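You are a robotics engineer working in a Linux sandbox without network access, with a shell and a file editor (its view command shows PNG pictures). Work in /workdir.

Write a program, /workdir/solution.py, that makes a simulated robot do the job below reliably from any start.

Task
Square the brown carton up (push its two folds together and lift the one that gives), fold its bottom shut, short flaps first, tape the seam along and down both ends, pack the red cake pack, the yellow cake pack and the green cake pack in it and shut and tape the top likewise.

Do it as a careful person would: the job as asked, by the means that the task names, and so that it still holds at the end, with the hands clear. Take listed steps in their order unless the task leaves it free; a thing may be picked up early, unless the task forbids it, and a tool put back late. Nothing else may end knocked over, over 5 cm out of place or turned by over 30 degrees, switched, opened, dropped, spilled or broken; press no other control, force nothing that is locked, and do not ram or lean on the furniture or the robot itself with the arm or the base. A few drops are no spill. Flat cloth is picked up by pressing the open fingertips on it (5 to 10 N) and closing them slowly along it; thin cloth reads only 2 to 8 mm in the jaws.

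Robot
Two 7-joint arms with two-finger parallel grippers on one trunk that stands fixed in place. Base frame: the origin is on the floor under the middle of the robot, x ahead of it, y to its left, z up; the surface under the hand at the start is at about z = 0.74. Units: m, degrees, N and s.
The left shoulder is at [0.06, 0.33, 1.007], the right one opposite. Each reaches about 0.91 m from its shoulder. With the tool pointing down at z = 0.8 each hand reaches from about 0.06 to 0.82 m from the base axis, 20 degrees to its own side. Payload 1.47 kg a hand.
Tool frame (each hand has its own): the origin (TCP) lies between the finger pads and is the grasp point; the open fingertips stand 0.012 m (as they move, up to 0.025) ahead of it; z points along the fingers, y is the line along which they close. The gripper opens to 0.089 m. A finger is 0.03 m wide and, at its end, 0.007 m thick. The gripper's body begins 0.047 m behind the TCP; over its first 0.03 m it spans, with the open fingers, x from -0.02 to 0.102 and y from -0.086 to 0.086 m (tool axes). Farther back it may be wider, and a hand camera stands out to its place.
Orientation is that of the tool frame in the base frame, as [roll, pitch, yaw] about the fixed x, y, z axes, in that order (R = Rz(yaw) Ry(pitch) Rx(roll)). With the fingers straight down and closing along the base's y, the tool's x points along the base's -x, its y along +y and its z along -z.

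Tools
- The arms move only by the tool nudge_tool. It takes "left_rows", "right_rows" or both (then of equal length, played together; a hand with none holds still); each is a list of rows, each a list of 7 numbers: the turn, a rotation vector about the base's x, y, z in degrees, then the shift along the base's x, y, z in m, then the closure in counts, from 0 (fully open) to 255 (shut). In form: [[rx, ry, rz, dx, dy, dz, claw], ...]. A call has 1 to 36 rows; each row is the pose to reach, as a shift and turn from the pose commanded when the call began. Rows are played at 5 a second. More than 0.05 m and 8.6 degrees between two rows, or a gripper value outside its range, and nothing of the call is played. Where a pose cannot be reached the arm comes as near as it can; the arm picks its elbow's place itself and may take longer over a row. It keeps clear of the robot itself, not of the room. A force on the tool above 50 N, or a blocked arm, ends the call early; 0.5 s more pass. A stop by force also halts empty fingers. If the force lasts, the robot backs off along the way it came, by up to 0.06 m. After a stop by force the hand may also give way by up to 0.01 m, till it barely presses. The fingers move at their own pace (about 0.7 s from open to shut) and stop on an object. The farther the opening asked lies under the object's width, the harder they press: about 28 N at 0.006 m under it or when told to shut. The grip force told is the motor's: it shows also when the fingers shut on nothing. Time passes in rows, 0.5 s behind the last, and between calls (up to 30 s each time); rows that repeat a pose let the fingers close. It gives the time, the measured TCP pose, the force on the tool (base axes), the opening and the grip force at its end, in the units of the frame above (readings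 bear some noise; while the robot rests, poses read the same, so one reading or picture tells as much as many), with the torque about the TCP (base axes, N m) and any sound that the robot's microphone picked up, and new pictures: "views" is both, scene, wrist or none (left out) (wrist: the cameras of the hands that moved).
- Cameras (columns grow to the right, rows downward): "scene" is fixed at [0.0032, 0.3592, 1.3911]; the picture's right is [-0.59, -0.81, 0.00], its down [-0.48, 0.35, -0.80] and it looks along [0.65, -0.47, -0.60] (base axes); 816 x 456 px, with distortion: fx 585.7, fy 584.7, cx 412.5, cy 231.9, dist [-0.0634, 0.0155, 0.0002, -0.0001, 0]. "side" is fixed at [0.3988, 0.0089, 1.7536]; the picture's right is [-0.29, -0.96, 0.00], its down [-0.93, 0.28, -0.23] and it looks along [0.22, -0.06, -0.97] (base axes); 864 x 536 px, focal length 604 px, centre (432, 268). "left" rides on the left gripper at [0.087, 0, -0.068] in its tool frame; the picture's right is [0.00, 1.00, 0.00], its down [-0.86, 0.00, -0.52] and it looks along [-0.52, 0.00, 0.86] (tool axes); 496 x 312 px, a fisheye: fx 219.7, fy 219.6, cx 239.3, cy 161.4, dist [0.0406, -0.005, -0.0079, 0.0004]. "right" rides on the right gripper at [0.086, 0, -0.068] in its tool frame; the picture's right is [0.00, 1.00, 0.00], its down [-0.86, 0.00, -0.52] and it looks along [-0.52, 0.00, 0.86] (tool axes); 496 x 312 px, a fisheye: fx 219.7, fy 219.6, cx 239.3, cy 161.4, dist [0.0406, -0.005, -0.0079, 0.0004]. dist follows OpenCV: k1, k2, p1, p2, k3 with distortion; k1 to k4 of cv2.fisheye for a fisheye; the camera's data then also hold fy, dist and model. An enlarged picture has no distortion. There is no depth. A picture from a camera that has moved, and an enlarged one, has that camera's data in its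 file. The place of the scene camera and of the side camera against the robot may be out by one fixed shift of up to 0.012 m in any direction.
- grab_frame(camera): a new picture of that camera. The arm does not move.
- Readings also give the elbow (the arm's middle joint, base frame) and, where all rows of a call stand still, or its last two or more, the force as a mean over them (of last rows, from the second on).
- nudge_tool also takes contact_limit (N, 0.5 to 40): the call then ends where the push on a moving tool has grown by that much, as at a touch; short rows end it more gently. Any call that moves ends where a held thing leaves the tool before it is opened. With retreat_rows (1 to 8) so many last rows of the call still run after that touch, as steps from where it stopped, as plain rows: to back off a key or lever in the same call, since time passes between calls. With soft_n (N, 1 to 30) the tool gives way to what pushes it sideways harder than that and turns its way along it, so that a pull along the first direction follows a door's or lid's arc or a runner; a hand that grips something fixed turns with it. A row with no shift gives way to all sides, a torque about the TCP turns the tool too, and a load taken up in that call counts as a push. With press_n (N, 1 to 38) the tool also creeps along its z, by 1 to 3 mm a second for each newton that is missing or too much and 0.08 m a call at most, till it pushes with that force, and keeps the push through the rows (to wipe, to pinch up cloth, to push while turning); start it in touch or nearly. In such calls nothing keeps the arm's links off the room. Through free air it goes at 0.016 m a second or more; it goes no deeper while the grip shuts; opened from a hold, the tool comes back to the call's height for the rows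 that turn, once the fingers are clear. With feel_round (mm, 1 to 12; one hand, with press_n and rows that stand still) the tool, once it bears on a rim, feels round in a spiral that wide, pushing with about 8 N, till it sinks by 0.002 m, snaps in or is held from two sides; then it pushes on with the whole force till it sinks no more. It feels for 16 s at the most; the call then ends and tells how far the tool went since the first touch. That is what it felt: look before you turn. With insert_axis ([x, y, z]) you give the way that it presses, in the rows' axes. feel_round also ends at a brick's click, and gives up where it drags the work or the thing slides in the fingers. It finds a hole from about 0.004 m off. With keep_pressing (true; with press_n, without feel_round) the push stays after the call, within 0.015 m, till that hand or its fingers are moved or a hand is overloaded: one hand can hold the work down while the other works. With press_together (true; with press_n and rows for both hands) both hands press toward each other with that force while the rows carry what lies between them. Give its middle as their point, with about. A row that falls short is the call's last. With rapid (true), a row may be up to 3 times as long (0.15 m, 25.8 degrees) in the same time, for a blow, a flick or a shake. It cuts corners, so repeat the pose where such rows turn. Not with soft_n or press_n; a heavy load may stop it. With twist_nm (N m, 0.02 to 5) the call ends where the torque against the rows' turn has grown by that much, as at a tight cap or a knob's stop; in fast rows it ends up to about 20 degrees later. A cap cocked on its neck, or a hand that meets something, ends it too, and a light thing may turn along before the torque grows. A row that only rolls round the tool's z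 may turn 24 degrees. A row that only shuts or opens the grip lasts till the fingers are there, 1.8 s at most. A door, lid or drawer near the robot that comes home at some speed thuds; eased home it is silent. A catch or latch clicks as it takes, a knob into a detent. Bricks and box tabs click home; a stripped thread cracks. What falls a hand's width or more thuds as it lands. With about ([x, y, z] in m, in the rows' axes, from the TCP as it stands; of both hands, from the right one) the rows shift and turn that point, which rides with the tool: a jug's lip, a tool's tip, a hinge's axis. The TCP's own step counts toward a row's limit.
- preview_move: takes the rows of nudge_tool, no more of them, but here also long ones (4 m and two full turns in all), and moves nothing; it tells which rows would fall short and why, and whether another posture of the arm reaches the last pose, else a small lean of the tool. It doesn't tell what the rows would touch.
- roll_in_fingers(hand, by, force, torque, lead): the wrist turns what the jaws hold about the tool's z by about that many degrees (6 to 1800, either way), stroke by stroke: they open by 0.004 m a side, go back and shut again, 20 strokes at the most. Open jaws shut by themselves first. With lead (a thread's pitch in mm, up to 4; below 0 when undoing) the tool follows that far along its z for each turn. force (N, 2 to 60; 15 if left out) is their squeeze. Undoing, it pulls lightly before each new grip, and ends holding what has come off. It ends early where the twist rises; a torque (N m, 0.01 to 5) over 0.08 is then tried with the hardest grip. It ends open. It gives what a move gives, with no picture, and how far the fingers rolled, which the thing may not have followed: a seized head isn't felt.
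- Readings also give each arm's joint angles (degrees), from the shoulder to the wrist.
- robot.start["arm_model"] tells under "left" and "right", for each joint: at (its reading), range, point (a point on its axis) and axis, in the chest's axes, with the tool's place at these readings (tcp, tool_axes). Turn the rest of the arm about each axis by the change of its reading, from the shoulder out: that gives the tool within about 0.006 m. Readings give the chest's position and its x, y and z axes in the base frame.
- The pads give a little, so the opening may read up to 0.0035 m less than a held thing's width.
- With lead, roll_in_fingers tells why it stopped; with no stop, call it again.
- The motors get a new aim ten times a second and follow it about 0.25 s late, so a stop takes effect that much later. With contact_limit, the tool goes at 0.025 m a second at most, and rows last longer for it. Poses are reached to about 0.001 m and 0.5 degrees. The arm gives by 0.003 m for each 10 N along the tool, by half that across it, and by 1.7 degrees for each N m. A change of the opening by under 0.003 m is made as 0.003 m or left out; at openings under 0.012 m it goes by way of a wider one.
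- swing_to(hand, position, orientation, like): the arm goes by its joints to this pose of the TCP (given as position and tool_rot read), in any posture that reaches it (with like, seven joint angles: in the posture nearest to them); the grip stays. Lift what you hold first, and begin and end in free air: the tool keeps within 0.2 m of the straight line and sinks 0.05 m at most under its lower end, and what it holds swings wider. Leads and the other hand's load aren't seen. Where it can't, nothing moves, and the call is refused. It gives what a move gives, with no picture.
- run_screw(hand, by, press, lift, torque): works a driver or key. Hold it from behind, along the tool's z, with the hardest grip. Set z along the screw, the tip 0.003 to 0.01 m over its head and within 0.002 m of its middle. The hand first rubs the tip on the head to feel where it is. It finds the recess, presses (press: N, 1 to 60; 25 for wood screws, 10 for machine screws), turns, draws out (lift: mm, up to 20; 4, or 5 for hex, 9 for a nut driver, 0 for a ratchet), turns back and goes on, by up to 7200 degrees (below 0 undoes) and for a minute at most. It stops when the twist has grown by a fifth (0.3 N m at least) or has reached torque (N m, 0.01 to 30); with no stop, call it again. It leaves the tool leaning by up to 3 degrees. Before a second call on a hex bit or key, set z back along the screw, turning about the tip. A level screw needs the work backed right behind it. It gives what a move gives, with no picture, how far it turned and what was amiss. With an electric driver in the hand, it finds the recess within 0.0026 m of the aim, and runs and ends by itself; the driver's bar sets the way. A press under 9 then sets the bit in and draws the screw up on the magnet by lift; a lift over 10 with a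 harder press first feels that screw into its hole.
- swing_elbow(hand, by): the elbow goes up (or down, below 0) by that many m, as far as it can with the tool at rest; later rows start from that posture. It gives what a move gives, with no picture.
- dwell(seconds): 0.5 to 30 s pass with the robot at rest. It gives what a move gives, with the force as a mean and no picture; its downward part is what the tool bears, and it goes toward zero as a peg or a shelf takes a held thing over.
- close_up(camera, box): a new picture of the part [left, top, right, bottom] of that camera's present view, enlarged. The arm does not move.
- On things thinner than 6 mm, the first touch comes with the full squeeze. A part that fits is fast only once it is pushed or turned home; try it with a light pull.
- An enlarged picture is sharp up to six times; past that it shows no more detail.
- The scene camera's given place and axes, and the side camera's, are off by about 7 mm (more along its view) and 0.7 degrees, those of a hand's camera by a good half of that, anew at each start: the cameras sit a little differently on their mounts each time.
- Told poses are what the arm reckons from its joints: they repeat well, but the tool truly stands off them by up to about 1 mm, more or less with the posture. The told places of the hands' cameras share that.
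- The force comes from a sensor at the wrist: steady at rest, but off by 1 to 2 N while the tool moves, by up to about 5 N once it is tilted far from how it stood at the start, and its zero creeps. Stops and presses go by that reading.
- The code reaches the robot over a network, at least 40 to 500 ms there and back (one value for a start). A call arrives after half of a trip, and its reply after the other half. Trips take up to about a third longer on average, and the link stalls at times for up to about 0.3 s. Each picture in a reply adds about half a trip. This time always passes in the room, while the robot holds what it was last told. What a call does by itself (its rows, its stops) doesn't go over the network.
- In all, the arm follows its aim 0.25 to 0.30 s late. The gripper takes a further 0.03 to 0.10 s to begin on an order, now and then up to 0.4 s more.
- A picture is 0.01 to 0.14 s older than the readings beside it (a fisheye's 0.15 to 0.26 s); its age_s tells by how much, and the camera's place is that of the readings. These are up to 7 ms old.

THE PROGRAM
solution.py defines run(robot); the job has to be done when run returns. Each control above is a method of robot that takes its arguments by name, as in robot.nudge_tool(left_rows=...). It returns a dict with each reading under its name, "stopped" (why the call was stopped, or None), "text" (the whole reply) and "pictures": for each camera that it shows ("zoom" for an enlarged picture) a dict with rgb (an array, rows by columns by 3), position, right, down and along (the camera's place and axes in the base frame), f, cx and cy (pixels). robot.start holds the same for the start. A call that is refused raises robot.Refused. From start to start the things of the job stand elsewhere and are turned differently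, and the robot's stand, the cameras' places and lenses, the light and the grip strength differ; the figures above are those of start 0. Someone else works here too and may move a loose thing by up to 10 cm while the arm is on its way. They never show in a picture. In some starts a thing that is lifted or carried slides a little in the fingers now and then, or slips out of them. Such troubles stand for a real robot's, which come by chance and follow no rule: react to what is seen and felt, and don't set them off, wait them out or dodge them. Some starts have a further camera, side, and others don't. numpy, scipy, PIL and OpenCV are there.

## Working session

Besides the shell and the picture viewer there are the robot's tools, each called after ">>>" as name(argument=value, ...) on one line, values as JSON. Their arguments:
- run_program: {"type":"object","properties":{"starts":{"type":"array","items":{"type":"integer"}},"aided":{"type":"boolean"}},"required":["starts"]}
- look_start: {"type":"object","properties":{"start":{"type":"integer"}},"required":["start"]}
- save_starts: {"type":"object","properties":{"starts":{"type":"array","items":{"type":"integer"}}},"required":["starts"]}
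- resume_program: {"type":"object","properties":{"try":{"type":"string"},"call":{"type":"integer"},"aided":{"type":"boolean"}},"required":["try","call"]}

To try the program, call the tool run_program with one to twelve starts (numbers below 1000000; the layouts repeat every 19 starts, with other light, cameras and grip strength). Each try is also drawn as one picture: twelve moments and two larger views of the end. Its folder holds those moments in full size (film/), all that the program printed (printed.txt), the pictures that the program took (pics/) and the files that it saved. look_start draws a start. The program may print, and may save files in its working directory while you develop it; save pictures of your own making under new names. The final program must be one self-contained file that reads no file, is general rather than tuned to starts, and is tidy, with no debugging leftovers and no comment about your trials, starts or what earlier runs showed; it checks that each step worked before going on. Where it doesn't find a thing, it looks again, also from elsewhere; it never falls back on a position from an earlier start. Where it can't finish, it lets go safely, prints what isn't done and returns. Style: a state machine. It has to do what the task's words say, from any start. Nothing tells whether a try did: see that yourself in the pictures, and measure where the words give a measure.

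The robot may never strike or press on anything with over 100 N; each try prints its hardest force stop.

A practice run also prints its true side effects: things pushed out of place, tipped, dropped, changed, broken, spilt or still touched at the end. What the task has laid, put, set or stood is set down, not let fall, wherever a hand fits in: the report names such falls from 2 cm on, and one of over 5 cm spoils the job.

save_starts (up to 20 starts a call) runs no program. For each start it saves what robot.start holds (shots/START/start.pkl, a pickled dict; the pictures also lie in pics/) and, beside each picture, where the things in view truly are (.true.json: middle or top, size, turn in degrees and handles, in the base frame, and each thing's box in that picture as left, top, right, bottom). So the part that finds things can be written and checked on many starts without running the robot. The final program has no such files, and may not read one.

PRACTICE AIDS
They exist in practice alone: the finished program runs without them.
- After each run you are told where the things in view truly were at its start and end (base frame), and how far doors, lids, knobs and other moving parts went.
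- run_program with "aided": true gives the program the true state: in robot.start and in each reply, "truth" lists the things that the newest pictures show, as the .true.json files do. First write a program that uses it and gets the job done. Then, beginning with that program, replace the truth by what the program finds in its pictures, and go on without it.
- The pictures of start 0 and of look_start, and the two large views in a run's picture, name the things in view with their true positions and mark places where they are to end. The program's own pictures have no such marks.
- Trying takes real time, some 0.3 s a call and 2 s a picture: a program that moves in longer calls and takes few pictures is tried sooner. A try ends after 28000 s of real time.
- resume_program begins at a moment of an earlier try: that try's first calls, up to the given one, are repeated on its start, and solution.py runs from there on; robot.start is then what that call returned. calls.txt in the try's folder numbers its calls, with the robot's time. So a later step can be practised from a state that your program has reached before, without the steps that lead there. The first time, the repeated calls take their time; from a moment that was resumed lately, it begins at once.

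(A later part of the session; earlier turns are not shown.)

```bash
cd /workdir && cat dev/f_job.py | sed -n 1,420p
```

```text
# ---------------------------------------------------------------------------------------------- the job

def flap_pose(carton, flap, angle, R, claw, face=1, aside=0.0, radius=0.062):
    """The pose with the fingertips on a flap's outer (1) or inner face (-1), when it is folded in by that angle."""
    hinge, inward = carton.hinge(flap)
    up, normal = Z * cos(angle) + inward * sin(angle), face * (Z * sin(angle) - inward * cos(angle))
    return tips_on(hinge + aside * carton.level_axes()[0] + radius * up + normal * BOARD / 2, normal, R, claw)


def footprints(places, length, width, counts=(7, 5)):
    """Points all over a rectangle (from and to, along its own x and y), for each place x, y, yaw of it."""
    u, v = (a.ravel() for a in np.meshgrid(np.linspace(*length, counts[0]), np.linspace(*width, counts[1])))
    x, y, yaw = np.asarray(places, float).T[..., None]
    return np.stack([x + u * cos(yaw) - v * sin(yaw), y + u * sin(yaw) + v * cos(yaw), TABLE + 0.01 + 0 * (x + u)], -1)


class Seam:
    """The way of the gun's roller: up the right wall of a shut carton, along its top and down its left wall.

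    A station on it is how far ahead of the top's middle the roller is, how high over it, and the gun's rake."""
    WALL, TAIL, FORCE = LENGTH / 2 + BOARD + Gun.ROLLER_RADIUS, 0.052, 6.5

    def __init__(self, carton, gun, first_rake):
        self.gun, self.ahead = gun, -carton.level_axes()[0]
        self.top = carton.middle() + (LONG_HINGE + BOARD / 2) * Z
        self.up = [(-self.WALL, z, first_rake) for z in (-self.TAIL, -0.005)]
        self.over = [(s, Gun.ROLLER_RADIUS, np.interp(s, [-0.104, 0.104], [first_rake, 43]))
                     for s in (-0.104, -0.07, -0.035, 0.01, 0.06, 0.104)]
        self.down = [(self.WALL, z, 43) for z in (-0.009, -self.TAIL)]

    def point(self, s, z):
        return self.top + s * self.ahead + z * Z

    def pose(self, station, ahead=0.0, up=0.0):
        """The pose of the hand that has the roller at a station, or that far off it."""
        s, z, rake = station
        axes = np.column_stack([-self.ahead * cos(rake) - Z * sin(rake), Z * cos(rake) - self.ahead * sin(rake),
                                np.cross(Z, self.ahead)])
        return self.gun.hand_for(axes, self.point(s + ahead, z + up) - axes @ Gun.ROLLER)

    def give(self, station, inward):
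        """How far the roller yields to one newton, most of it by twisting the wrist."""
        lever = np.cross(self.point(*station[:2]) - self.pose(station).p, inward)
        return 0.0003 + 0.03 * lever @ lever

    def route(self):
        return [self.pose(self.up[0], -0.05, 0.01), self.pose(self.up[0], -0.02),
                *map(self.pose, self.up + self.over + self.down),
                self.pose(self.down[1], 0.02, 0.04), self.pose(self.down[1], 0.025, 0.1)]


class Job:
    """The state machine. Each state does one step, checks it, and names the next state."""
    TRIES, VISITS = 6, 30
    DIP = 62  # how steeply the gun hangs from its handle's end
    SLAB = box([0.5, 0, TABLE / 2], EYE, [1.6, 2.4, TABLE])
    NOWHERE = (-3, 0, -90)

    def __init__(self, robot):
        self.hands = Hands(robot)
        self.cameras = {h: Camera() for h in HANDS}
        self.carton = Carton(False, False, *self.NOWHERE, 2, give=(0, 0))
        self.packs = [Pack(colour, *self.NOWHERE) for colour in PACKS]
        self.gun, self.leaflet, self.table = Gun(*self.NOWHERE), Leaflet(*self.NOWHERE), None
        self.held = None  # what a hand carries
        self.slipped = None  # what has left the jaws and has yet to be seen to
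        self.home = None  # the pose from which the last thing was taken
        self.former = []  # the carton as it was before a turn that may have failed
        self.packed = {}  # for each colour in the carton, how far to the right of the middle that pack lies
        self.flawed = []  # the ends on which tape is not seen all along its way, even after more strips
        self.ends_taped, self.count = 0, collections.Counter()

    def run(self, state='survey'):
        visits, troubles = collections.Counter(), collections.Counter()
        while state != 'done':
            visits[state] += 1
            if visits[state] > self.VISITS or max(troubles.values(), default=0) >= self.TRIES:
                self.give_up()
                break
            try:
                state = getattr(self, state)()
            except Exception as trouble:  # a failed check, a refused call, or a reckoning that broke down
                print(f'{state}: {trouble}')
                troubles[state, self.ends_taped, len(self.packed)] += 1
                self.hands.effort = 1 + max(troubles.values()) // 2
                state = 'survey' if state == 'survey' else 'recover'
        self.report()

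    def report(self):
        """Tell what is not done."""
        steps = {'squaring the carton up': self.carton.numbers[3] > 80,
                 'shutting and taping its bottom': self.ends_taped,
                 **{f'packing the {pack.name}': pack.colour in self.packed for pack in self.packs},
                 'shutting and taping its top': self.ends_taped == 2,
                 **{f'taping its {end} without a gap': False for end in self.flawed},
                 'putting down what is held': not self.held, 'seeing to what has slipped': not self.slipped}
        left = ', '.join(step for step, done in steps.items() if not done)
        print(f'Not done: {left}.' if left else 'The carton is packed, and taped at both ends.')

    # ------------------------------------------------------------------------------------------ after a trouble

    def withdraw(self):
        """Lift both hands clear. Jaws that have closed on what they are not to carry let go of it first."""
        hands, ways = self.hands, {}
        clear = corners(self.carton.bulk())[:, 2].max() + 0.05
        if self.held and not self.gripping():
            self.slipped, self.held.tool = self.held.thing, hands.pose(self.held.hand)
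            self.unload(*self.held.pose())
        for hand in HANDS:
            if hands.squeezes(hand) and not len(hands.load[hand]):
                hands.grip(hand, claw_for(hands.width(hand) + 0.02))
            balls, aim = hands.balls(hand), hands.aim[hand]
            rise = clear - (balls[:, 2] - balls[:, 3]).min()
            if rise > 0:
                ways[hand] = [shifted(aim, z * Z - 0.015 * aim.R[:, 2]) for z in (0, rise)]
        if ways:
            with contextlib.suppress(Trouble):
                hands.move(0.06, **ways)

    def recover(self):
        """Draw back, and put down what is held."""
        self.withdraw()
        if self.held:
            self.put_back()
        return 'find_gun' if self.slipped is self.gun else 'find_pack' if self.slipped else 'take_stock'

    def find_pack(self):
        self.look(self.carton, tilts=(0, 8))
        self.look(self.slipped, any_shape=True)
        self.note_pack(self.slipped)
        self.slipped = None
        return 'take_stock'

    def find_gun(self):
        """Look from several sides how the gun lies after a fall, and whether it is back in its place."""
        gun, views = self.gun, []
        rounds = ('right', 0.6, 0.42), ('left', 0.6, 0.45), ('right', 0.45, 0.5)
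        sides = (50, 80), (110, 130), (165, 195), (-70, -100), (0, 25)
        for (hand, farthest, away), bearings in itertools.product(rounds, sides):
            inward = unit((self.hands.arms[hand].shoulder - gun.middle()) * [1, 1, 0])
            target = gun.middle() + inward * shortfall(farthest, self.reach(hand, gun.middle()))
            with contextlib.suppress(NoWay):
                self.watch(away, (0, 15, 30), **{hand: (target, bearings)})
                views += self.views(hand)
                if len(views) >= 3 and (sighting := gun.fallen(views, self.others(gun))):
                    break
        else:
            raise Trouble('the tape gun is not to be seen')
        self.count['misses'] = 0 if sighting.apart_from(gun) else self.count['misses'] + 1
        gun.become(sighting)
        self.notice(views, gun)
        (axes, origin), (home_axes, home) = gun.pose(), self.home
        if np.linalg.norm(origin - home) < 0.022 and Rotation.from_matrix(axes.T @ home_axes).magnitude() < 0.25:
            gun.become(Gun(*gun.numbers[:3]))
            self.slipped, self.count['misses'] = None, 0
            return 'take_stock'
        if self.count['misses'] % 3 == 2:
            return 'slide_gun'
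        return 'topple_gun' if abs(axes[2, 2]) < abs(axes[2, 1]) else 'fetch_gun'

    def topple_gun(self):
        """Take a gun that stands on edge by its roll, and tip it over: onto its side plate, if there is room there."""
        hands, gun, (axes, origin) = self.hands, self.gun, self.gun.pose()
        hub = origin + axes @ Gun.ROLL

        def make(face, pitch, side):
            out = face * axes[:, 2]
            line = unit(np.cross(Z, out))
            upright = turn(out, pitch) @ frame(np.cross(line, out), side * line)
            tipped = turn(line, 45 + np.degrees(np.arcsin(out[2]))) @ upright
            return [Pose(hub - back * R[:, 2] + rise * Z, R, 0) for R, back, rise in (
                (upright, 0.14, 0), (upright, 0.09, 0), (upright, 0.035, 0), (upright, 0.035, 0.01),
                (tipped, 0.035, 0.006), (tipped, 0.12, 0.02))]

        def merit(hand, way):
            landing = hub + 0.08 * way.option[0] * axes[:, 2] - 0.02 * Z
            return (way.score - 0.4 * way.option[0] - 100 * shortfall(inside(landing, self.table), 0.05)
                    - 40 * shortfall(distance(landing, self.others(gun)), 0.03) + (hand == self.hand_at(gun)))

        options = list(itertools.product((-1, 1), (0, -15, 15, -30, 30, -45, 45), (-1, 1)))
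        ways = [(hand, way) for hand in HANDS
                for way in hands.plans(hand, options, make, self.room(gun), [gun.boxes()] * 3 + [()] * 3)]
        if not ways:
            return 'slide_gun'
        hand, way = max(ways, key=lambda choice: merit(*choice))
        self.seize(hand, gun, way, 255)
        require(hands.squeezes(hand), 'the roll is not between the jaws')
        hands.move(0.02, touch=20, **{hand: [pose._replace(claw=255) for pose in way.poses[3:5]]})
        hands.grip(hand, 0)
        hands.shift(hand, 0.015 * Z - 0.085 * hands.aim[hand].R[:, 2], 0.05)
        return 'find_gun'

    def fetch_gun(self):
        """Bring the fallen gun back to its place: level if it can be had so, else hanging from its handle's end."""
        hands, gun, (axes, origin) = self.hands, self.gun, self.gun.pose()
        if axes[2, 2] > cos(30) and self.gun_grasps():
            self.pick_up(self.firm_grip(), self.gun_grasps()[0], 255)
            self.put_back()
            return 'find_gun'
        slope = -np.degrees(np.arcsin(axes[2, 0]))
        dips = np.linspace(slope, max(slope, self.DIP), 5)

        def grip(pitch, side):
            return Held(gun, 'right', Gun.HANDLE - 0.038 * X, pitch + slope, side, 180 * (axes[2, 2] < 0), True)

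        def take(*how):
            arc = grip(*how).arc(axes, origin, dips, 50)
            return [shifted(arc[0], 0.1 * Z), shifted(arc[0], 0.05 * Z), *arc, shifted(arc[-1], 0.08 * Z)]

        def lay(*how):
            return self.way_down(grip(*how).pivoted(dips[-1] - slope), self.DIP)

        options = list(itertools.product((-25, -10, 5, 15, 30, 40), (-1, 1)))
        takes, lays = (hands.plans('right', options, make, self.room(gun), seeds=40) for make in (take, lay))
        pairs = [(one, other) for one in takes for other in lays if one.option == other.option]
        if not pairs:
            return 'slide_gun'
        way = max(pairs, key=lambda pair: pair[0].score + pair[1].score)[0]
        held = grip(*way.option)
        self.pick_up(held, way, claw_for(held.width - 0.002))
        hands.grip('right', 255)
        self.held = held.pivoted(dips[-1] - slope)
        self.feel()
        self.put_back()
        return 'find_gun'

    def slide_gun(self):
        """Slide a fallen gun that cannot be taken to where its handle is free and in reach, and toward its place."""
        gun, (axes, origin) = self.gun, self.gun.pose()
        home = footprints([(*self.home[1][:2], bearing(self.home[0][:, 0]))], *gun.outline)
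        top = origin + axes @ Gun.ROLL + Z / max(abs(axes[2, 2]) / 0.027, np.hypot(*axes[:2, 2]) / 0.053)

        def amiss(body):
            handle = body[:, 14]
            return (shortfall(0.6, self.reach('right', handle)) + 0.25 * np.linalg.norm(body - home, axis=-1).mean(1)
                    + 2 * shortfall(distance(handle, self.others(gun, *self.packs)), 0.12))

        require(self.slide(gun, amiss, top, (-70, -35, 0, 35, 70), 20, 110),
                'the tape gun can neither be taken nor slid', NoWay)
        return 'find_gun'

    def take_stock(self):
        """See what shape the carton is in, and go on from there."""
        self.look(self.carton, any_shape=True)
        carton, self.former = self.carton, []
        angle, short, long = carton.numbers[3], carton.numbers[4:6].min(), carton.numbers[6:].min()
        if not carton.standing:
            if angle < 10:
                self.carton = Carton(False, False, *carton.numbers[:3], 2, give=(0, 0))
                return 'make_room'
            return 'turn_over' if carton.is_shut() else 'square' if angle < 60 else 'true_up'
        unpacked = carton.other_end_shut and len(self.packed) < len(self.packs)
        if carton.is_shut() and not unpacked:
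            return 'check_tape'
        if self.astray():
            return 'straighten'
        return 'spread_flaps' if unpacked else 'fold_short' if short < 45 else 'fold_long' if long < 25 else 'take_gun'

    def straighten(self):
        """Set the standing carton back on its spot."""
        carton = self.carton
        self.carry(Carton(True, carton.other_end_shut, *self.work_spot(), carton.numbers[3], carton.numbers[4:]), 0)
        return 'take_stock'

    def give_up(self):
        """Let go safely."""
        for step in (self.withdraw, self.put_back, self.set_down, self.withdraw):
            try:
                if self.held or step == self.withdraw:
                    step()
            except Exception as trouble:
                print(f'letting go: {trouble}')

    # ------------------------------------------------------------------------------------------ looking

    def loose(self):
        return [thing for thing in (self.carton, *self.packs, self.gun) if not (self.held and self.held.thing is thing)]

    def others(self, *but):
        """The boxes of all that stands on the table."""
        return [b for thing in (*self.loose(), self.leaflet) if thing not in but for b in thing.bulk()]

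    def room(self, *but):
        """The boxes for the arms to keep clear of."""
        return [self.SLAB, *self.others(*but, *self.contents())]

    def park(self, hand):
        """Move an arm out of the other's way."""
        def aside(x, y, facing):
            return [Pose(np.array([x, y if hand == 'left' else -y, TABLE + 0.28]), frame(-Z, heading(facing)), 0)]

        way = self.hands.plan(hand, itertools.product((0.35, 0.45), (0.36, 0.45), range(0, 360, 45)), aside,
                              self.room(), beside=[self.hands.balls(OTHER[hand])])
        self.hands.travel(hand, way, self.room())

    def approach(self, **ways):
        """Bring the hands to where their ways begin, one after the other. An arm that is in the way steps aside."""
        def gap(hand):
            swept = ways[hand].balls[:1] if OTHER[hand] in ways else ways[hand].balls
            return ball_gap(np.vstack(swept), self.hands.balls(OTHER[hand])).min()

        order = sorted(ways, key=gap, reverse=True)
        if gap(order[0]) < 0.02:
            self.park(OTHER[order[0]])
        for hand in order:
            self.hands.travel(hand, ways[hand], self.room())

    def watch(self, away=0.38, tilts=(10, 20), **sights):
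        """Bring hands' cameras to look at points, each from one of some bearings, counted round its own side."""
        def plans(hand, target, bearings):
            def make(round_by, tilt):
                out = heading(round_by if hand == 'left' else -round_by)
                R = frame(lean(out, tilt), out)
                return [Pose(target - R @ [0.087 - away * sin(19), 0, away * cos(19) - 0.068], R, 0)]

            ways = self.hands.plans(hand, itertools.product(bearings, tilts), make, self.room())
            require(ways, f'the {hand} hand cannot get to look there', NoWay)
            return ways

        ways = {hand: plans(hand, *sight) for hand, sight in sights.items()}
        best = {hand: ways[hand][0] for hand in ways}
        self.approach(**(self.hands.pair(ways['left'], ways['right']) if len(ways) == 2 else best))

    def views(self, *hands):
        self.hands.wait(0.5)
        balls = np.vstack([self.hands.balls(h) for h in HANDS])
        return [View(self.hands.call('grab_frame', camera=h)['pictures'][h], self.cameras[h], balls) for h in hands]

    def sight(self, views, thing, reach=0.15, shapes=()):
        """The thing as these views show it best, in its own shape or one of the others."""
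        fits = [locate(shape, views, self.others(thing), self.table, reach) for shape in (thing, *shapes)]
        return max(fits, key=Thing.merit)

    def doubt(self, views, thing, sighting, margin):
        """Take a sighting back to the thing's known place, unless it fits better than there by this margin."""
        nearby = copy.copy(thing)
        nearby.spread = np.array([0.002, 0.002, 1, *thing.spread[3:]])
        adjust([nearby], views, self.others(thing), (6, 3, 3))
        if sighting.quality < nearby.quality + margin:
            sighting.numbers, sighting.quality, sighting.seen = nearby.numbers, nearby.quality, nearby.seen
        return sighting

    def notice(self, views, but):
        """Note if things other than that one are plainly somewhere else."""
        for thing in self.loose():
            if thing not in (but, self.slipped, *self.contents()):
                sighting = self.sight(views, thing)
                if sighting.found() and sighting.quality > 0.7 and sighting.apart_from(thing):
                    if self.doubt(views, thing, sighting, 0.25).apart_from(thing):
                        thing.become(sighting)

    def look(self, thing, hands=HANDS, bearings=(90, 120, 150), tilts=(10, 20), any_shape=False):
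        """Find where a thing is now, if need be from other sides."""
        for round_by, away, reach in ((bearings, 0.38, 0.15), ((40, 60, 175), 0.44, 9.0), ((100, 135), 0.52, 9.0)):
            try:
                self.watch(away, tilts, **{hand: (thing.middle(), round_by) for hand in hands})
            except NoWay:
                continue
            views = self.views(*hands)
            self.notice(views, thing)
            shapes = thing.shapes() + self.former * (thing is self.carton) if any_shape else ()
            sighting = self.sight(views, thing, reach, shapes)
            if sighting.found():
                thing.become(sighting)
                return views
        raise Trouble(f'the {thing.name} is not to be seen')

    def confirm(self, thing, *hands):
        """Make sure that a thing is still where it was when the hands set out. One view cannot tell of a fallen gun."""
        if thing is self.slipped:
            return
        views = self.views(*hands)
        sighting = self.doubt(views, thing, self.sight(views, thing), 0.1)
        if sighting.found() and sighting.apart_from(thing):
            thing.become(sighting)
            raise Trouble(f'the {thing.name} has moved')
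        require(sighting.seen < 25 or sighting.quality > 0.35, f'the {thing.name} is not where it was')

    def survey(self):
        """Look over the table from all sides, find the things, and learn how the cameras sit on the hands."""
        views, further = self.views(*HANDS), 0.08 * self.count['surveys']
        self.count['surveys'] += 1
        for bearings, left, right in (((80, 100), 0.12, -0.3), ((10, 30), 0.05, -0.35), ((-80, -100), 0.2, -0.5)):
            x = 0.55 + further * (bearings[0] != 10)
            self.watch(0.45, (0, 8), left=(np.array([x, left, TABLE]), bearings),
                       right=(np.array([x, right, TABLE]), bearings))
            views += self.views(*HANDS)
        self.table = self.hands.table = Plan(views).table()
        for thing in (*self.loose(), self.leaflet):
            thing.become(self.sight(views, thing, 9.0))
        adjust(self.loose(), views, self.leaflet.bulk(), (8, 5, 3, 3), list(self.cameras.values()))
        adjust([self.leaflet], views, self.others(self.leaflet))
        require(all(thing.found() for thing in self.loose()), 'not all things are found')
        return 'make_room'

    # ------------------------------------------------------------------------------------------ holding

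    def gripping(self):
        hands, held = self.hands, self.held
        return hands.squeezes(held.hand) and abs(hands.width(held.hand) - held.width) < 0.005

    def unload(self, axes, origin):
        """Note that the held thing has left the hand in this pose."""
        self.held.thing.numbers = np.array([*origin[:2], bearing(axes[:, 0]), *0 * self.held.thing.numbers[3:]])
        self.hands.load[self.held.hand], self.held = (), None

    def seize(self, hand, thing, way, claw):
        """Go down round a thing along the first three poses of a way, and close the jaws."""
        hands = self.hands
        self.approach(**{hand: way})
        self.confirm(thing, hand)
        hands.move(0.08, **{hand: way.poses[1:2]})
        touched = hands.move(0.03, touch=6, **{hand: way.poses[2:3]})
        require(not touched or np.linalg.norm(hands.aim[hand].p - way.poses[2].p) < 0.005,
                f'the fingers do not go down round the {thing.name}')
        hands.grip(hand, claw)

    def pick_up(self, held, way, claw):
```

```bash
cd /workdir && cat dev/f_job.py | sed -n 420,800p
```

```text
    def pick_up(self, held, way, claw):
        """Seize a thing, and lift it along the rest of the way."""
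        hands, hand, thing = self.hands, held.hand, held.thing
        self.seize(hand, thing, way, claw)
        require(abs(hands.width(hand) - held.width) < 0.005, f'the {thing.name} is not between the jaws')
        self.held, hands.load[hand] = held, held.balls()
        if thing is not self.slipped:
            self.home = thing.pose()
        hands.move(0.06, **{hand: [pose._replace(claw=claw) for pose in way.poses[3:]]})
        require(self.gripping(), f'the {thing.name} has left the jaws')

    def feel(self):
        """See how the held thing sits in the jaws."""
        hands, held = self.hands, self.held
        require(self.gripping(), f'the {held.thing.name} has left the jaws')
        with hands.laden(held.hand, ()):
            views = self.views(held.hand)
        held.tool, held.squeezed = hands.pose(held.hand), hands.width(held.hand)
        held.become(held.as_shown(*views))
        hands.load[held.hand] = held.balls()

    def way_down(self, held, dip):
        """For the hanging gun: onto its nose, and drawn out till it lies in its place."""
        arc = held.arc(*self.home, np.linspace(dip, 1, 7), 255)
        return [shifted(arc[0], 0.07 * Z), *arc]

    def put_back(self):
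        """Set the held thing down where it was taken from."""
        hands, held, (axes, origin) = self.hands, self.held, self.home
        hand, claw = held.hand, hands.aim[held.hand].claw

        def level():
            return [held.hand_for(axes, origin, claw, z) for z in (0.045, 0.015, 0)]

        def plans(more):
            make = (lambda: self.way_down(held, self.DIP + more)) if held.hangs else level
            with hands.laden(hand, ()):
                return hands.plans(hand, [()], make, self.room(), seeds=80)

        for _ in range(3):
            ways = plans(0) or plans(-12) or plans(12)
            self.approach(**{hand: hands.handiest(hand, ways, hands.joints(hand), self.room())})
            pivot = held.numbers[2]
            self.feel()
            if abs(held.numbers[2] - pivot) < 12:
                break
        if held.hangs:
            nose = held.pose()[0][:, 0] @ (axes @ [[1, 0], [0, 0], [0, -1]])
            for pose in self.way_down(held, bearing(nose)):
                jammed = hands.move(0.05, touch=15, **{hand: [pose._replace(R=hands.aim[hand].R)]})
                if jammed and hands.aim[hand].p[2] > TABLE + 0.09:
                    hands.shift(hand, -0.035 * axes[:, 0], 0.04)
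            require(hands.aim[hand].p[2] < TABLE + 0.09, 'the tape gun does not lie down')
        else:
            hands.move(0.06, **{hand: level()[1:2]})
            require(hands.shift(hand, -0.027 * Z, 0.02, touch=3), f'the table is not felt under the {held.thing.name}')
        self.unload(axes, origin)
        hands.grip(hand, claw_for(held.width + (0.05 if held.hangs else 0.025)))
        hands.shift(hand, 0.1 * Z)

    def set_down(self):
        """Lower the held thing onto whatever is under it, and let go."""
        hands, hand = self.hands, self.held.hand
        hands.shift(hand, (TABLE + 0.03 - hands.aim[hand].p[2]) * Z, 0.03, touch=4)
        self.held.tool = hands.pose(hand)
        self.unload(*self.held.pose())
        hands.grip(hand, 0)

    # ------------------------------------------------------------------------------------------ making room

    def reach(self, hand, points):
        return np.linalg.norm((points - self.hands.arms[hand].shoulder)[..., :2], axis=-1)

    def hand_at(self, thing):
        return 'left' if self.reach('left', thing.middle()) < self.reach('right', thing.middle()) + 0.07 else 'right'

    def work_spot(self, pack_weight=10):
        """Where the carton is to stand: near to both shoulders, turned so that the gun can run along its seam."""
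        places = np.array(list(itertools.product(np.arange(0.4, 0.72, 0.01), np.arange(-0.32, 0, 0.01), (-65, -72))))
        base = footprints(places, (-0.11, 0.11), (-0.085, 0.085))
        around = footprints(places, (-0.15, 0.15), (-0.13, 0.13))
        packs = [pack.bulk()[0] for pack in self.packs if pack.colour not in self.packed]
        cost = (np.hypot(places[:, 0] - 0.5, 0.8 * (places[:, 1] + 0.13)) + 0.001 * np.abs(places[:, 2] + 72)
                + 20 * shortfall(inside(base, self.table).min(1), -0.005)
                + 3 * shortfall(0.675, self.reach('left', base.mean(1)))
                + 5 * shortfall(distance(around, self.others(self.carton, *self.packs)).min(1), 0.05)
                + pack_weight * shortfall(distance(around, packs).min(1), 0.015))
        return places[cost.argmin()]

    def astray(self):
        """Whether the standing carton is off its spot. The more trouble there has been, the less is allowed."""
        x, y, yaw = (self.carton.numbers[:3] - self.work_spot()) * min(self.hands.effort, 2)
        return np.hypot(x, y) > 0.036 or abs(yaw) > 10

    def drag(self, hand, thing, point, goal, force, claw):
        """Set the fingertips on a point of a thing and slide it to a new x, y and yaw."""
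        hands, origin = self.hands, thing.pose()[1] * [1, 1, 0]

        def make(facing, tilt):
            R, poses = frame(lean(heading(facing), tilt), heading(facing)), []
            for f, z in ((0, 0.07), (0, 0.006), (0.33, 0), (0.67, 0), (1, 0), (1, 0.07)):
                spin = turn(Z, f * (goal[2] - thing.numbers[2]))
                at = origin + f * ([*goal[:2], 0] - origin) + spin @ (point - origin)
                poses.append(tips_on(at + z * Z, Z, spin @ R, claw))
            return poses

        options = itertools.product(range(0, 360, 30), (0, -15, 15, -30, 30, -45, 45))
        way = hands.plan(hand, options, make, self.room(thing))
        self.approach(**{hand: way})
        self.confirm(thing, hand)
        zero = hands.force(hand)
        hands.move(0.03, touch=5, **{hand: way.poses[1:2]})
        hands.press(hand, -Z, force, zero)
        down = hands.aim[hand].p - way.poses[1].p + 0.006 * Z
        require(down[2] < 0.012, f'the {thing.name} stands higher than it seemed')
        stuck = hands.move(0.03, touch=15, **{hand: [shifted(pose, down) for pose in way.poses[2:5]]})
        require(not stuck, f'the {thing.name} does not slide')
        hands.move(0.1, **{hand: way.poses[5:]})
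        thing.numbers = np.array([*goal, *thing.numbers[3:]])

    def slide(self, thing, amiss, point, turns=(0,), force=3.5, claw=200):
        """Slide a thing to the nearest free place at which nothing is amiss with its footprint. Tell if there was one.

        On its way it had better not brush a pack, and may not touch anything else."""
        shifts = np.array(list(itertools.product(np.arange(-20, 16) * 0.013, np.arange(-20, 24) * 0.013, turns)))
        bodies = np.array([footprints(thing.numbers[:3] + f * shifts, *thing.outline) for f in np.linspace(0, 1, 8)])
        cost = (np.hypot(*shifts.T[:2]) + 6 * amiss(bodies[-1])
                + 20 * shortfall(inside(bodies[-1], self.table).min(1), 0.02))
        for weight, others in ((8, self.others(thing)), (100, self.others(thing, *self.packs))):
            gaps = distance(bodies, others)
            cost += weight * shortfall(gaps.min(0), np.minimum(gaps[0], 0.008)).max(1)
            cost += 2 * shortfall(gaps[-1].min(1), 0.03)
        best = sorted(cost.reshape(-1, len(turns)).argmin(0) * len(turns) + np.arange(len(turns)), key=cost.__getitem__)
        for shift, hand in itertools.product(shifts[best], (self.hand_at(thing), OTHER[self.hand_at(thing)])):
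            with contextlib.suppress(NoWay):
                if shift.any():
                    self.drag(hand, thing, point, thing.numbers[:3] + shift, force, claw)
                return shift.any()
        return False

    def slide_pack(self, pack, amiss):
        if slid := self.slide(pack, amiss, pack.middle() + Z * pack.size[2] / 2):
            self.count['slides'] += 1
            self.look(pack, [self.hand_at(pack)])
        return slid

    def make_room(self):
        """Clear the packs off the spot where the carton is to stand, the leftmost first and far enough for the rest."""
        x, y, yaw = self.work_spot(pack_weight=1)
        zone = [box([x, y, TABLE], turn(Z, yaw), [0.30, 0.26, 0.1])]
        in_way = [pack for pack in self.packs
                  if distance(corners(pack.bulk()), zone).min() < 0.005 and self.count['slides'] < 4]
        for behind, pack in reversed([*enumerate(sorted(in_way, key=lambda pack: pack.numbers[1]))]):
            if self.slide_pack(pack, lambda body: shortfall(distance(body, zone).min(1), 0.03 + 0.08 * behind)
                               + 0.4 * shortfall(0.62, self.reach('left', body.mean(1)))):
                return 'make_room'
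        return 'bring_carton'

    def bring_carton(self):
        """Slide the flat carton to where both hands can get at its folds."""
        carton, spot = self.carton, self.work_spot()
        now = carton.numbers[:3]
        grid = itertools.product(np.arange(0.38, 0.68, 0.015), np.arange(-0.26, 0.05, 0.015), range(-110, -64, 5))
        places = np.array([now, *grid])
        sheet, halfway = (footprints(at, (-0.105, 0.265), (-0.127, 0.127), (13, 11))
                          for at in (places, (places + now) / 2))
        left, right = (footprints(places, beside, (-0.04, 0.04)) for beside in ((-0.15, -0.105), (0.265, 0.31)))
        fingers, others = np.hstack([left, right]), self.others(carton)
        cost = (0.3 * np.linalg.norm(places[:, :2] - spot[:2], axis=1) + 0.001 * np.abs(places[:, 2] + 85)
                + 5 * shortfall(inside(fingers, self.table).min(1), 0.01)
                + 3 * shortfall(inside(sheet, self.table).min(1), -0.03)
                + 3 * shortfall(0.6, self.reach('left', left.mean(1)))
                + 3 * shortfall(0.58, self.reach('right', right.mean(1)))
                + 3 * shortfall(distance(sheet, others).min(1), 0.015)
                + 5 * shortfall(distance(fingers + 0.015 * Z, others).min(1), 0.015)
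                + 2 * shortfall(distance(halfway, others).min(1), 0.004))
        if cost[0] < cost.min() + 0.04 or self.count['drags'] >= 2 + self.hands.effort:
            return 'square'
        self.count['drags'] += 1
        self.drag('right', carton, carton.middle() * [1, 1, 0] + (TABLE + 0.012) * Z, places[cost.argmin()], 6, 0)
        self.look(carton)
        return 'bring_carton'

    # ------------------------------------------------------------------------------------------ squaring up

    def lying_point(self, x, z):
        """A point over the middle line of the lying carton's lower wall."""
        return np.array([*self.carton.numbers[:2], TABLE + z]) + x * self.carton.level_axes()[0]

    def sheared(self, angle):
        return Carton(False, False, *self.carton.numbers[:3], angle).boxes()

    def top_wall_pose(self, R, angle, height, x=-0.03):
        """The pose with the fingertips this high over the upper wall, when the side walls stand at that angle."""
        return tips_on(self.lying_point(x + WIDTH * cos(angle), 2 * BOARD + WIDTH * sin(angle) + height), Z, R, 140)

    def shear(self, R, begin, end, seconds, x=-0.03):
        """With the left fingertips on the upper wall, draw it over till the side walls stand at an angle, and back."""
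        hands = self.hands
        along = self.carton.level_axes()[0]
        height = hands.aim['left'].p[2] - self.top_wall_pose(R, begin, 0).p[2]

        def arc(first, last):
            return [shifted(self.top_wall_pose(R, a, 0, x), height * (along * cos(a) + Z * sin(a)))
                    for a in np.linspace(first, last, 10)]

        hands.move(0.08, left=arc(begin, end))
        hands.wait(seconds)
        hands.move(0.08, left=arc(end, 95 if end > 90 else 85))
        hands.shift('left', 0.05 * Z, 0.05)

    def square(self):
        """Push the two folds together and lift the one that gives, then draw the walls over so that they stay up."""
        hands, (along, _) = self.hands, self.carton.level_axes()
        flat = self.carton.numbers[3] < 10
        begin = 0 if flat else self.carton.numbers[3]
        angles = np.linspace(max(begin, 15), 90, 16)

        def at_fold(hand, angle, inward=None, height=0.0):
            inward = np.interp(angle, [10, 20, 30, 45, 60], [1, 0.8, 0.55, 0.25, 0.15]) if inward is None else inward
            if hand == 'left':
                R = frame(lean(-along, np.interp(angle, [55, 90], [7, 22])), -along)
                x, z = -LENGTH / 2 + 0.013 * inward, np.interp(angle, [55, 90], [0.002, 0.024])
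                return edge_at(self.lying_point(x, z + height), R, -1, 140)
            R = frame(lean(along, np.interp(angle, [10, 45, 90], [12, 20, 25])), -along)
            x, z = LENGTH / 2 + WIDTH * cos(angle) - 0.01 * inward, 0.002 + WIDTH * sin(angle)
            return edge_at(self.lying_point(x, z + height), R, 1, 140)

        on_top = frame(lean(-along, 33), -along)
        over = [shifted(at_fold('left', 90), -0.03 * along + 0.02 * Z),
                shifted(self.top_wall_pose(on_top, 93, 0.03), -0.13 * along),
                self.top_wall_pose(on_top, 93, 0.03), self.top_wall_pose(on_top, 93, 0.005)]
        ways = {}
        for hand, then in (('left', over + [self.top_wall_pose(on_top, 135, 0)]), ('right', [])):
            poses = [at_fold(hand, begin, -0.7, 0.09), at_fold(hand, begin, -0.7, 0.01),
                     *(at_fold(hand, a) for a in angles[::5]), *then]
            ways[hand] = hands.plan(hand, [()], lambda: poses, self.room(self.carton), seeds=80)
        self.approach(**ways)
        self.confirm(self.carton, *HANDS)
        hands.move(0.1, **{h: ways[h].poses[1:2] for h in HANDS})
        zero = hands.force('right')
        if flat:
            for hand in HANDS:
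                require(hands.shift(hand, -0.02 * Z, 0.01, touch=3), 'the table is not felt beside the fold')
            left, right = (shifted(hands.aim[h], z * Z) for h, z in zip(HANDS, (0.0003, 0.003)))
            hands.move(0.02, left=[shifted(left, s * along) for s in (0, 0.009, 0.015, 0.024)],
                       right=[shifted(right, z * Z - s * along)
                              for s, z in ((0, 0), (0.007, 0), (0.011, 0), (0.018, 0.02))])
            require(hands.push('right', -along, zero) > 2, 'the folds are not felt between the hands')
        else:
            hands.move(0.03, left=[at_fold('left', begin, -0.7)], right=[at_fold('right', begin, -0.7, -0.004)])
        hands.move(0.08, **{h: [at_fold(h, a) for a in angles[:5]] for h in HANDS})
        require(1 < hands.push('right', -along, zero) < 18, 'the fold does not give')
        hands.move(0.08, **{h: [at_fold(h, a) for a in angles[5:]] for h in HANDS})
        hands.move(0.12, left=over)
        hands.press('left', -Z, 4, hands.force('left'))
        hands.move(0.1, right=[shifted(hands.aim['right'], s * along + z * Z)
                               for s, z in ((0.005, 0.005), (0.01, 0.01), (0.11, 0.09))])
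        self.shear(on_top, 93, 133, 4)
        self.carton = Carton(False, False, *self.carton.numbers[:3], 82, give=(20, 2))
        return 'true_up'

    def true_up(self):
        """Draw the walls over, one way or the other, till they rest at right angles."""
        hands, carton = self.hands, self.carton
        self.look(carton)
        angle, (along, _) = carton.numbers[3], carton.level_axes()
        if abs(angle - 90) < 2.5 + 0.7 * self.count['shears']:
            return 'turn_over'
        self.count['shears'] += 1
        carton.spread[3] = 1
        end, x = (135, -0.03) if angle < 90 else (62, 0.03)

        def make(facing, tilt):
            out = turn(Z, facing) @ -along
            R = frame(lean(out, tilt), out)
            return [self.top_wall_pose(R, a, z, x) for a, z in ((angle, 0.05), (angle, 0.005), (90, 0), (end, 0))]

        way = hands.plan('left', itertools.product((0, -25, 25, 50), (20, 33, 45)), make, self.room(carton),
                         [self.sheared(a) for a in (angle, angle, 90, end)])
        self.approach(left=way)
        self.confirm(carton, 'left')
        hands.move(0.08, left=way.poses[1:2])
        hands.press('left', -Z, 4, hands.force('left'))
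        self.shear(way.poses[0].R, angle, end, min(3 * self.count['shears'] ** 2, 30) if end > 90 else 1, x)
        carton.numbers[3], carton.spread[3] = 90, 20
        return 'true_up'

    # ------------------------------------------------------------------------------------------ turning over

    def carry(self, after, tip):
        """Take the carton between both hands by its end walls, tip its top away by that angle, and set it down."""
        hands, carton = self.hands, self.carton
        along, boxes, begin, end = carton.level_axes()[0], carton.boxes(), carton.middle(), after.middle()
        high, lift = (TABLE + 0.175, 0.02) if tip else (begin[2] + 0.006, 0.004)

        def stage(f, z):
            spin = turn(Z, f * (after.numbers[2] - carton.numbers[2])) @ turn(along, -tip * f)
            return np.array([*(begin + f * (end - begin))[:2], z]), spin

        stages = [(stage(0, begin[2]), gap) for gap in (0.045, 0.012, -0.005)]
        heights = [0, 0.3, 0.7, 1], [begin[2] + lift, high, high, end[2] + lift + 0.005]
        stages += [(stage(f, np.interp(f, *heights)), -0.005) for f in (0, 0.1, 0.2, 0.3, 0.5, 0.7, 0.8, 0.9, 1)]
        stages += [(stage(1, end[2] + z), gap)
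                   for z, gap in ((0.008, -0.005), (-0.001, -0.005), (-0.001, 0.012), (0.01, 0.045))]
        near = [placed(boxes, spin, at - spin @ begin) for (at, spin), _ in stages]
        ways = {}
        for hand, out in zip(HANDS, (-along, along)):
            def make(raised, begun, side):
                up = turn(along, begun) @ Z
                R = frame(-out * cos(raised) - up * sin(raised), side * up)
                grip = edge_at(out * (LENGTH / 2 + BOARD) + 0.008 * up, R, side, 85)
                return [Pose(at + spin @ (grip.p + gap * out), spin @ R, 85) for (at, spin), gap in stages]

            beginnings = (15, 30, 45, 60, 70, 80) if tip else (-20, 0, 20)
            options = itertools.product((25, 35, 45, 55, 63), beginnings, (-1, 1))
            ways[hand] = hands.plan(hand, options, make, self.room(carton), near)
        self.approach(**ways)
        self.confirm(carton, *HANDS)

        def both(speed, part):
            hands.move(speed, **{h: ways[h].poses[part] for h in HANDS})

        def squeeze(along):
            return hands.push('left', along, zeros['left']) + hands.push('right', -along, zeros['right'])

        both(0.1, slice(1, 2))
        zeros = {h: hands.force(h) for h in HANDS}
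        both(0.03, slice(2, 3))
        require(squeeze(along) > 5, 'the carton is not felt between the hands')
        self.carton, self.former = after, [carton]
        both(0.09, slice(3, -3))
        require(squeeze(after.level_axes()[0]) > 5, 'the carton has left the hands')
        self.former = []
        both(0.02, slice(-3, -2))
        both(0.03, slice(-2, -1))
        both(0.1, slice(-1, None))

    def turn_over(self):
        """A quarter turn: first to stand bottom up, then to lie on its side again, and at last to stand upright."""
        carton, (x, y, yaw) = self.carton, self.work_spot()
        if carton.standing:
            self.carry(Carton(False, False, x, y, yaw - 15, carton.numbers[3], (90,) * 4, give=(2, 2)), 90)
            self.look(self.carton)
            return 'turn_over'
        self.carry(Carton(True, carton.is_shut(), x, y, yaw, 180 - carton.numbers[3]), 90)
        return 'spread_flaps' if carton.is_shut() else 'fold_short'

    # ------------------------------------------------------------------------------------------ flaps

    def expect(self, flaps, give):
        """Note the angles at which the flaps should be now, and by how much they may be off."""
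        self.carton = self.carton.with_flaps(flaps, give)

    def fold_short(self):
        """Push both short flaps in at once, well past level, so that they stay low."""
        hands, carton = self.hands, self.carton
        self.look(carton)
        along, across = carton.level_axes()
        headroom = carton.hinge(LEFT)[0][2] - max([TABLE, *(corners(p.boxes())[:, 2].max() for p in self.contents())])
        first = min(carton.numbers[4:6].min(), 0) - 18
        deepest = 90 + np.degrees(np.arcsin(min((headroom - 0.008) / FLAP, sin(34))))
        angles = (first, 0, 30, 60, 90, deepest)

        def path(hand, angles, early, late, nearer, facing):
            flap, out = (LEFT, -along) if hand == 'left' else (RIGHT, along)
            return [flap_pose(carton, flap, a, frame(lean(out, np.interp(a, [60, 130], [early, late]), -across, nearer),
                                                     turn(Z, facing) @ out), 225) for a in angles]

        options = list(itertools.product((20, 35), (10, 20, 30), (0, 15, 30), (0, -40, 40, -80, 80)))
        ways = hands.pair(*(hands.plans(hand, options, functools.partial(path, hand, angles), self.room(carton),
                                        [carton.folded(a + 8) for a in angles]) for hand in HANDS))
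        paths = {h: path(h, np.linspace(first, deepest, 15), *ways[h].option) for h in HANDS}
        self.approach(**ways)
        self.confirm(carton, *HANDS)
        zeros = {h: hands.force(h) for h in HANDS}
        hands.move(0.08, **paths)
        hands.wait(6)
        felt = [np.linalg.norm(hands.force(h) - zeros[h]) for h in HANDS]
        hands.move(0.1, **{h: [*paths[h][-2:5:-1], shifted(paths[h][6], 0.07 * Z)] for h in HANDS})
        self.expect((65, 65, *carton.numbers[6:]), (8, 8, 4, 4))
```

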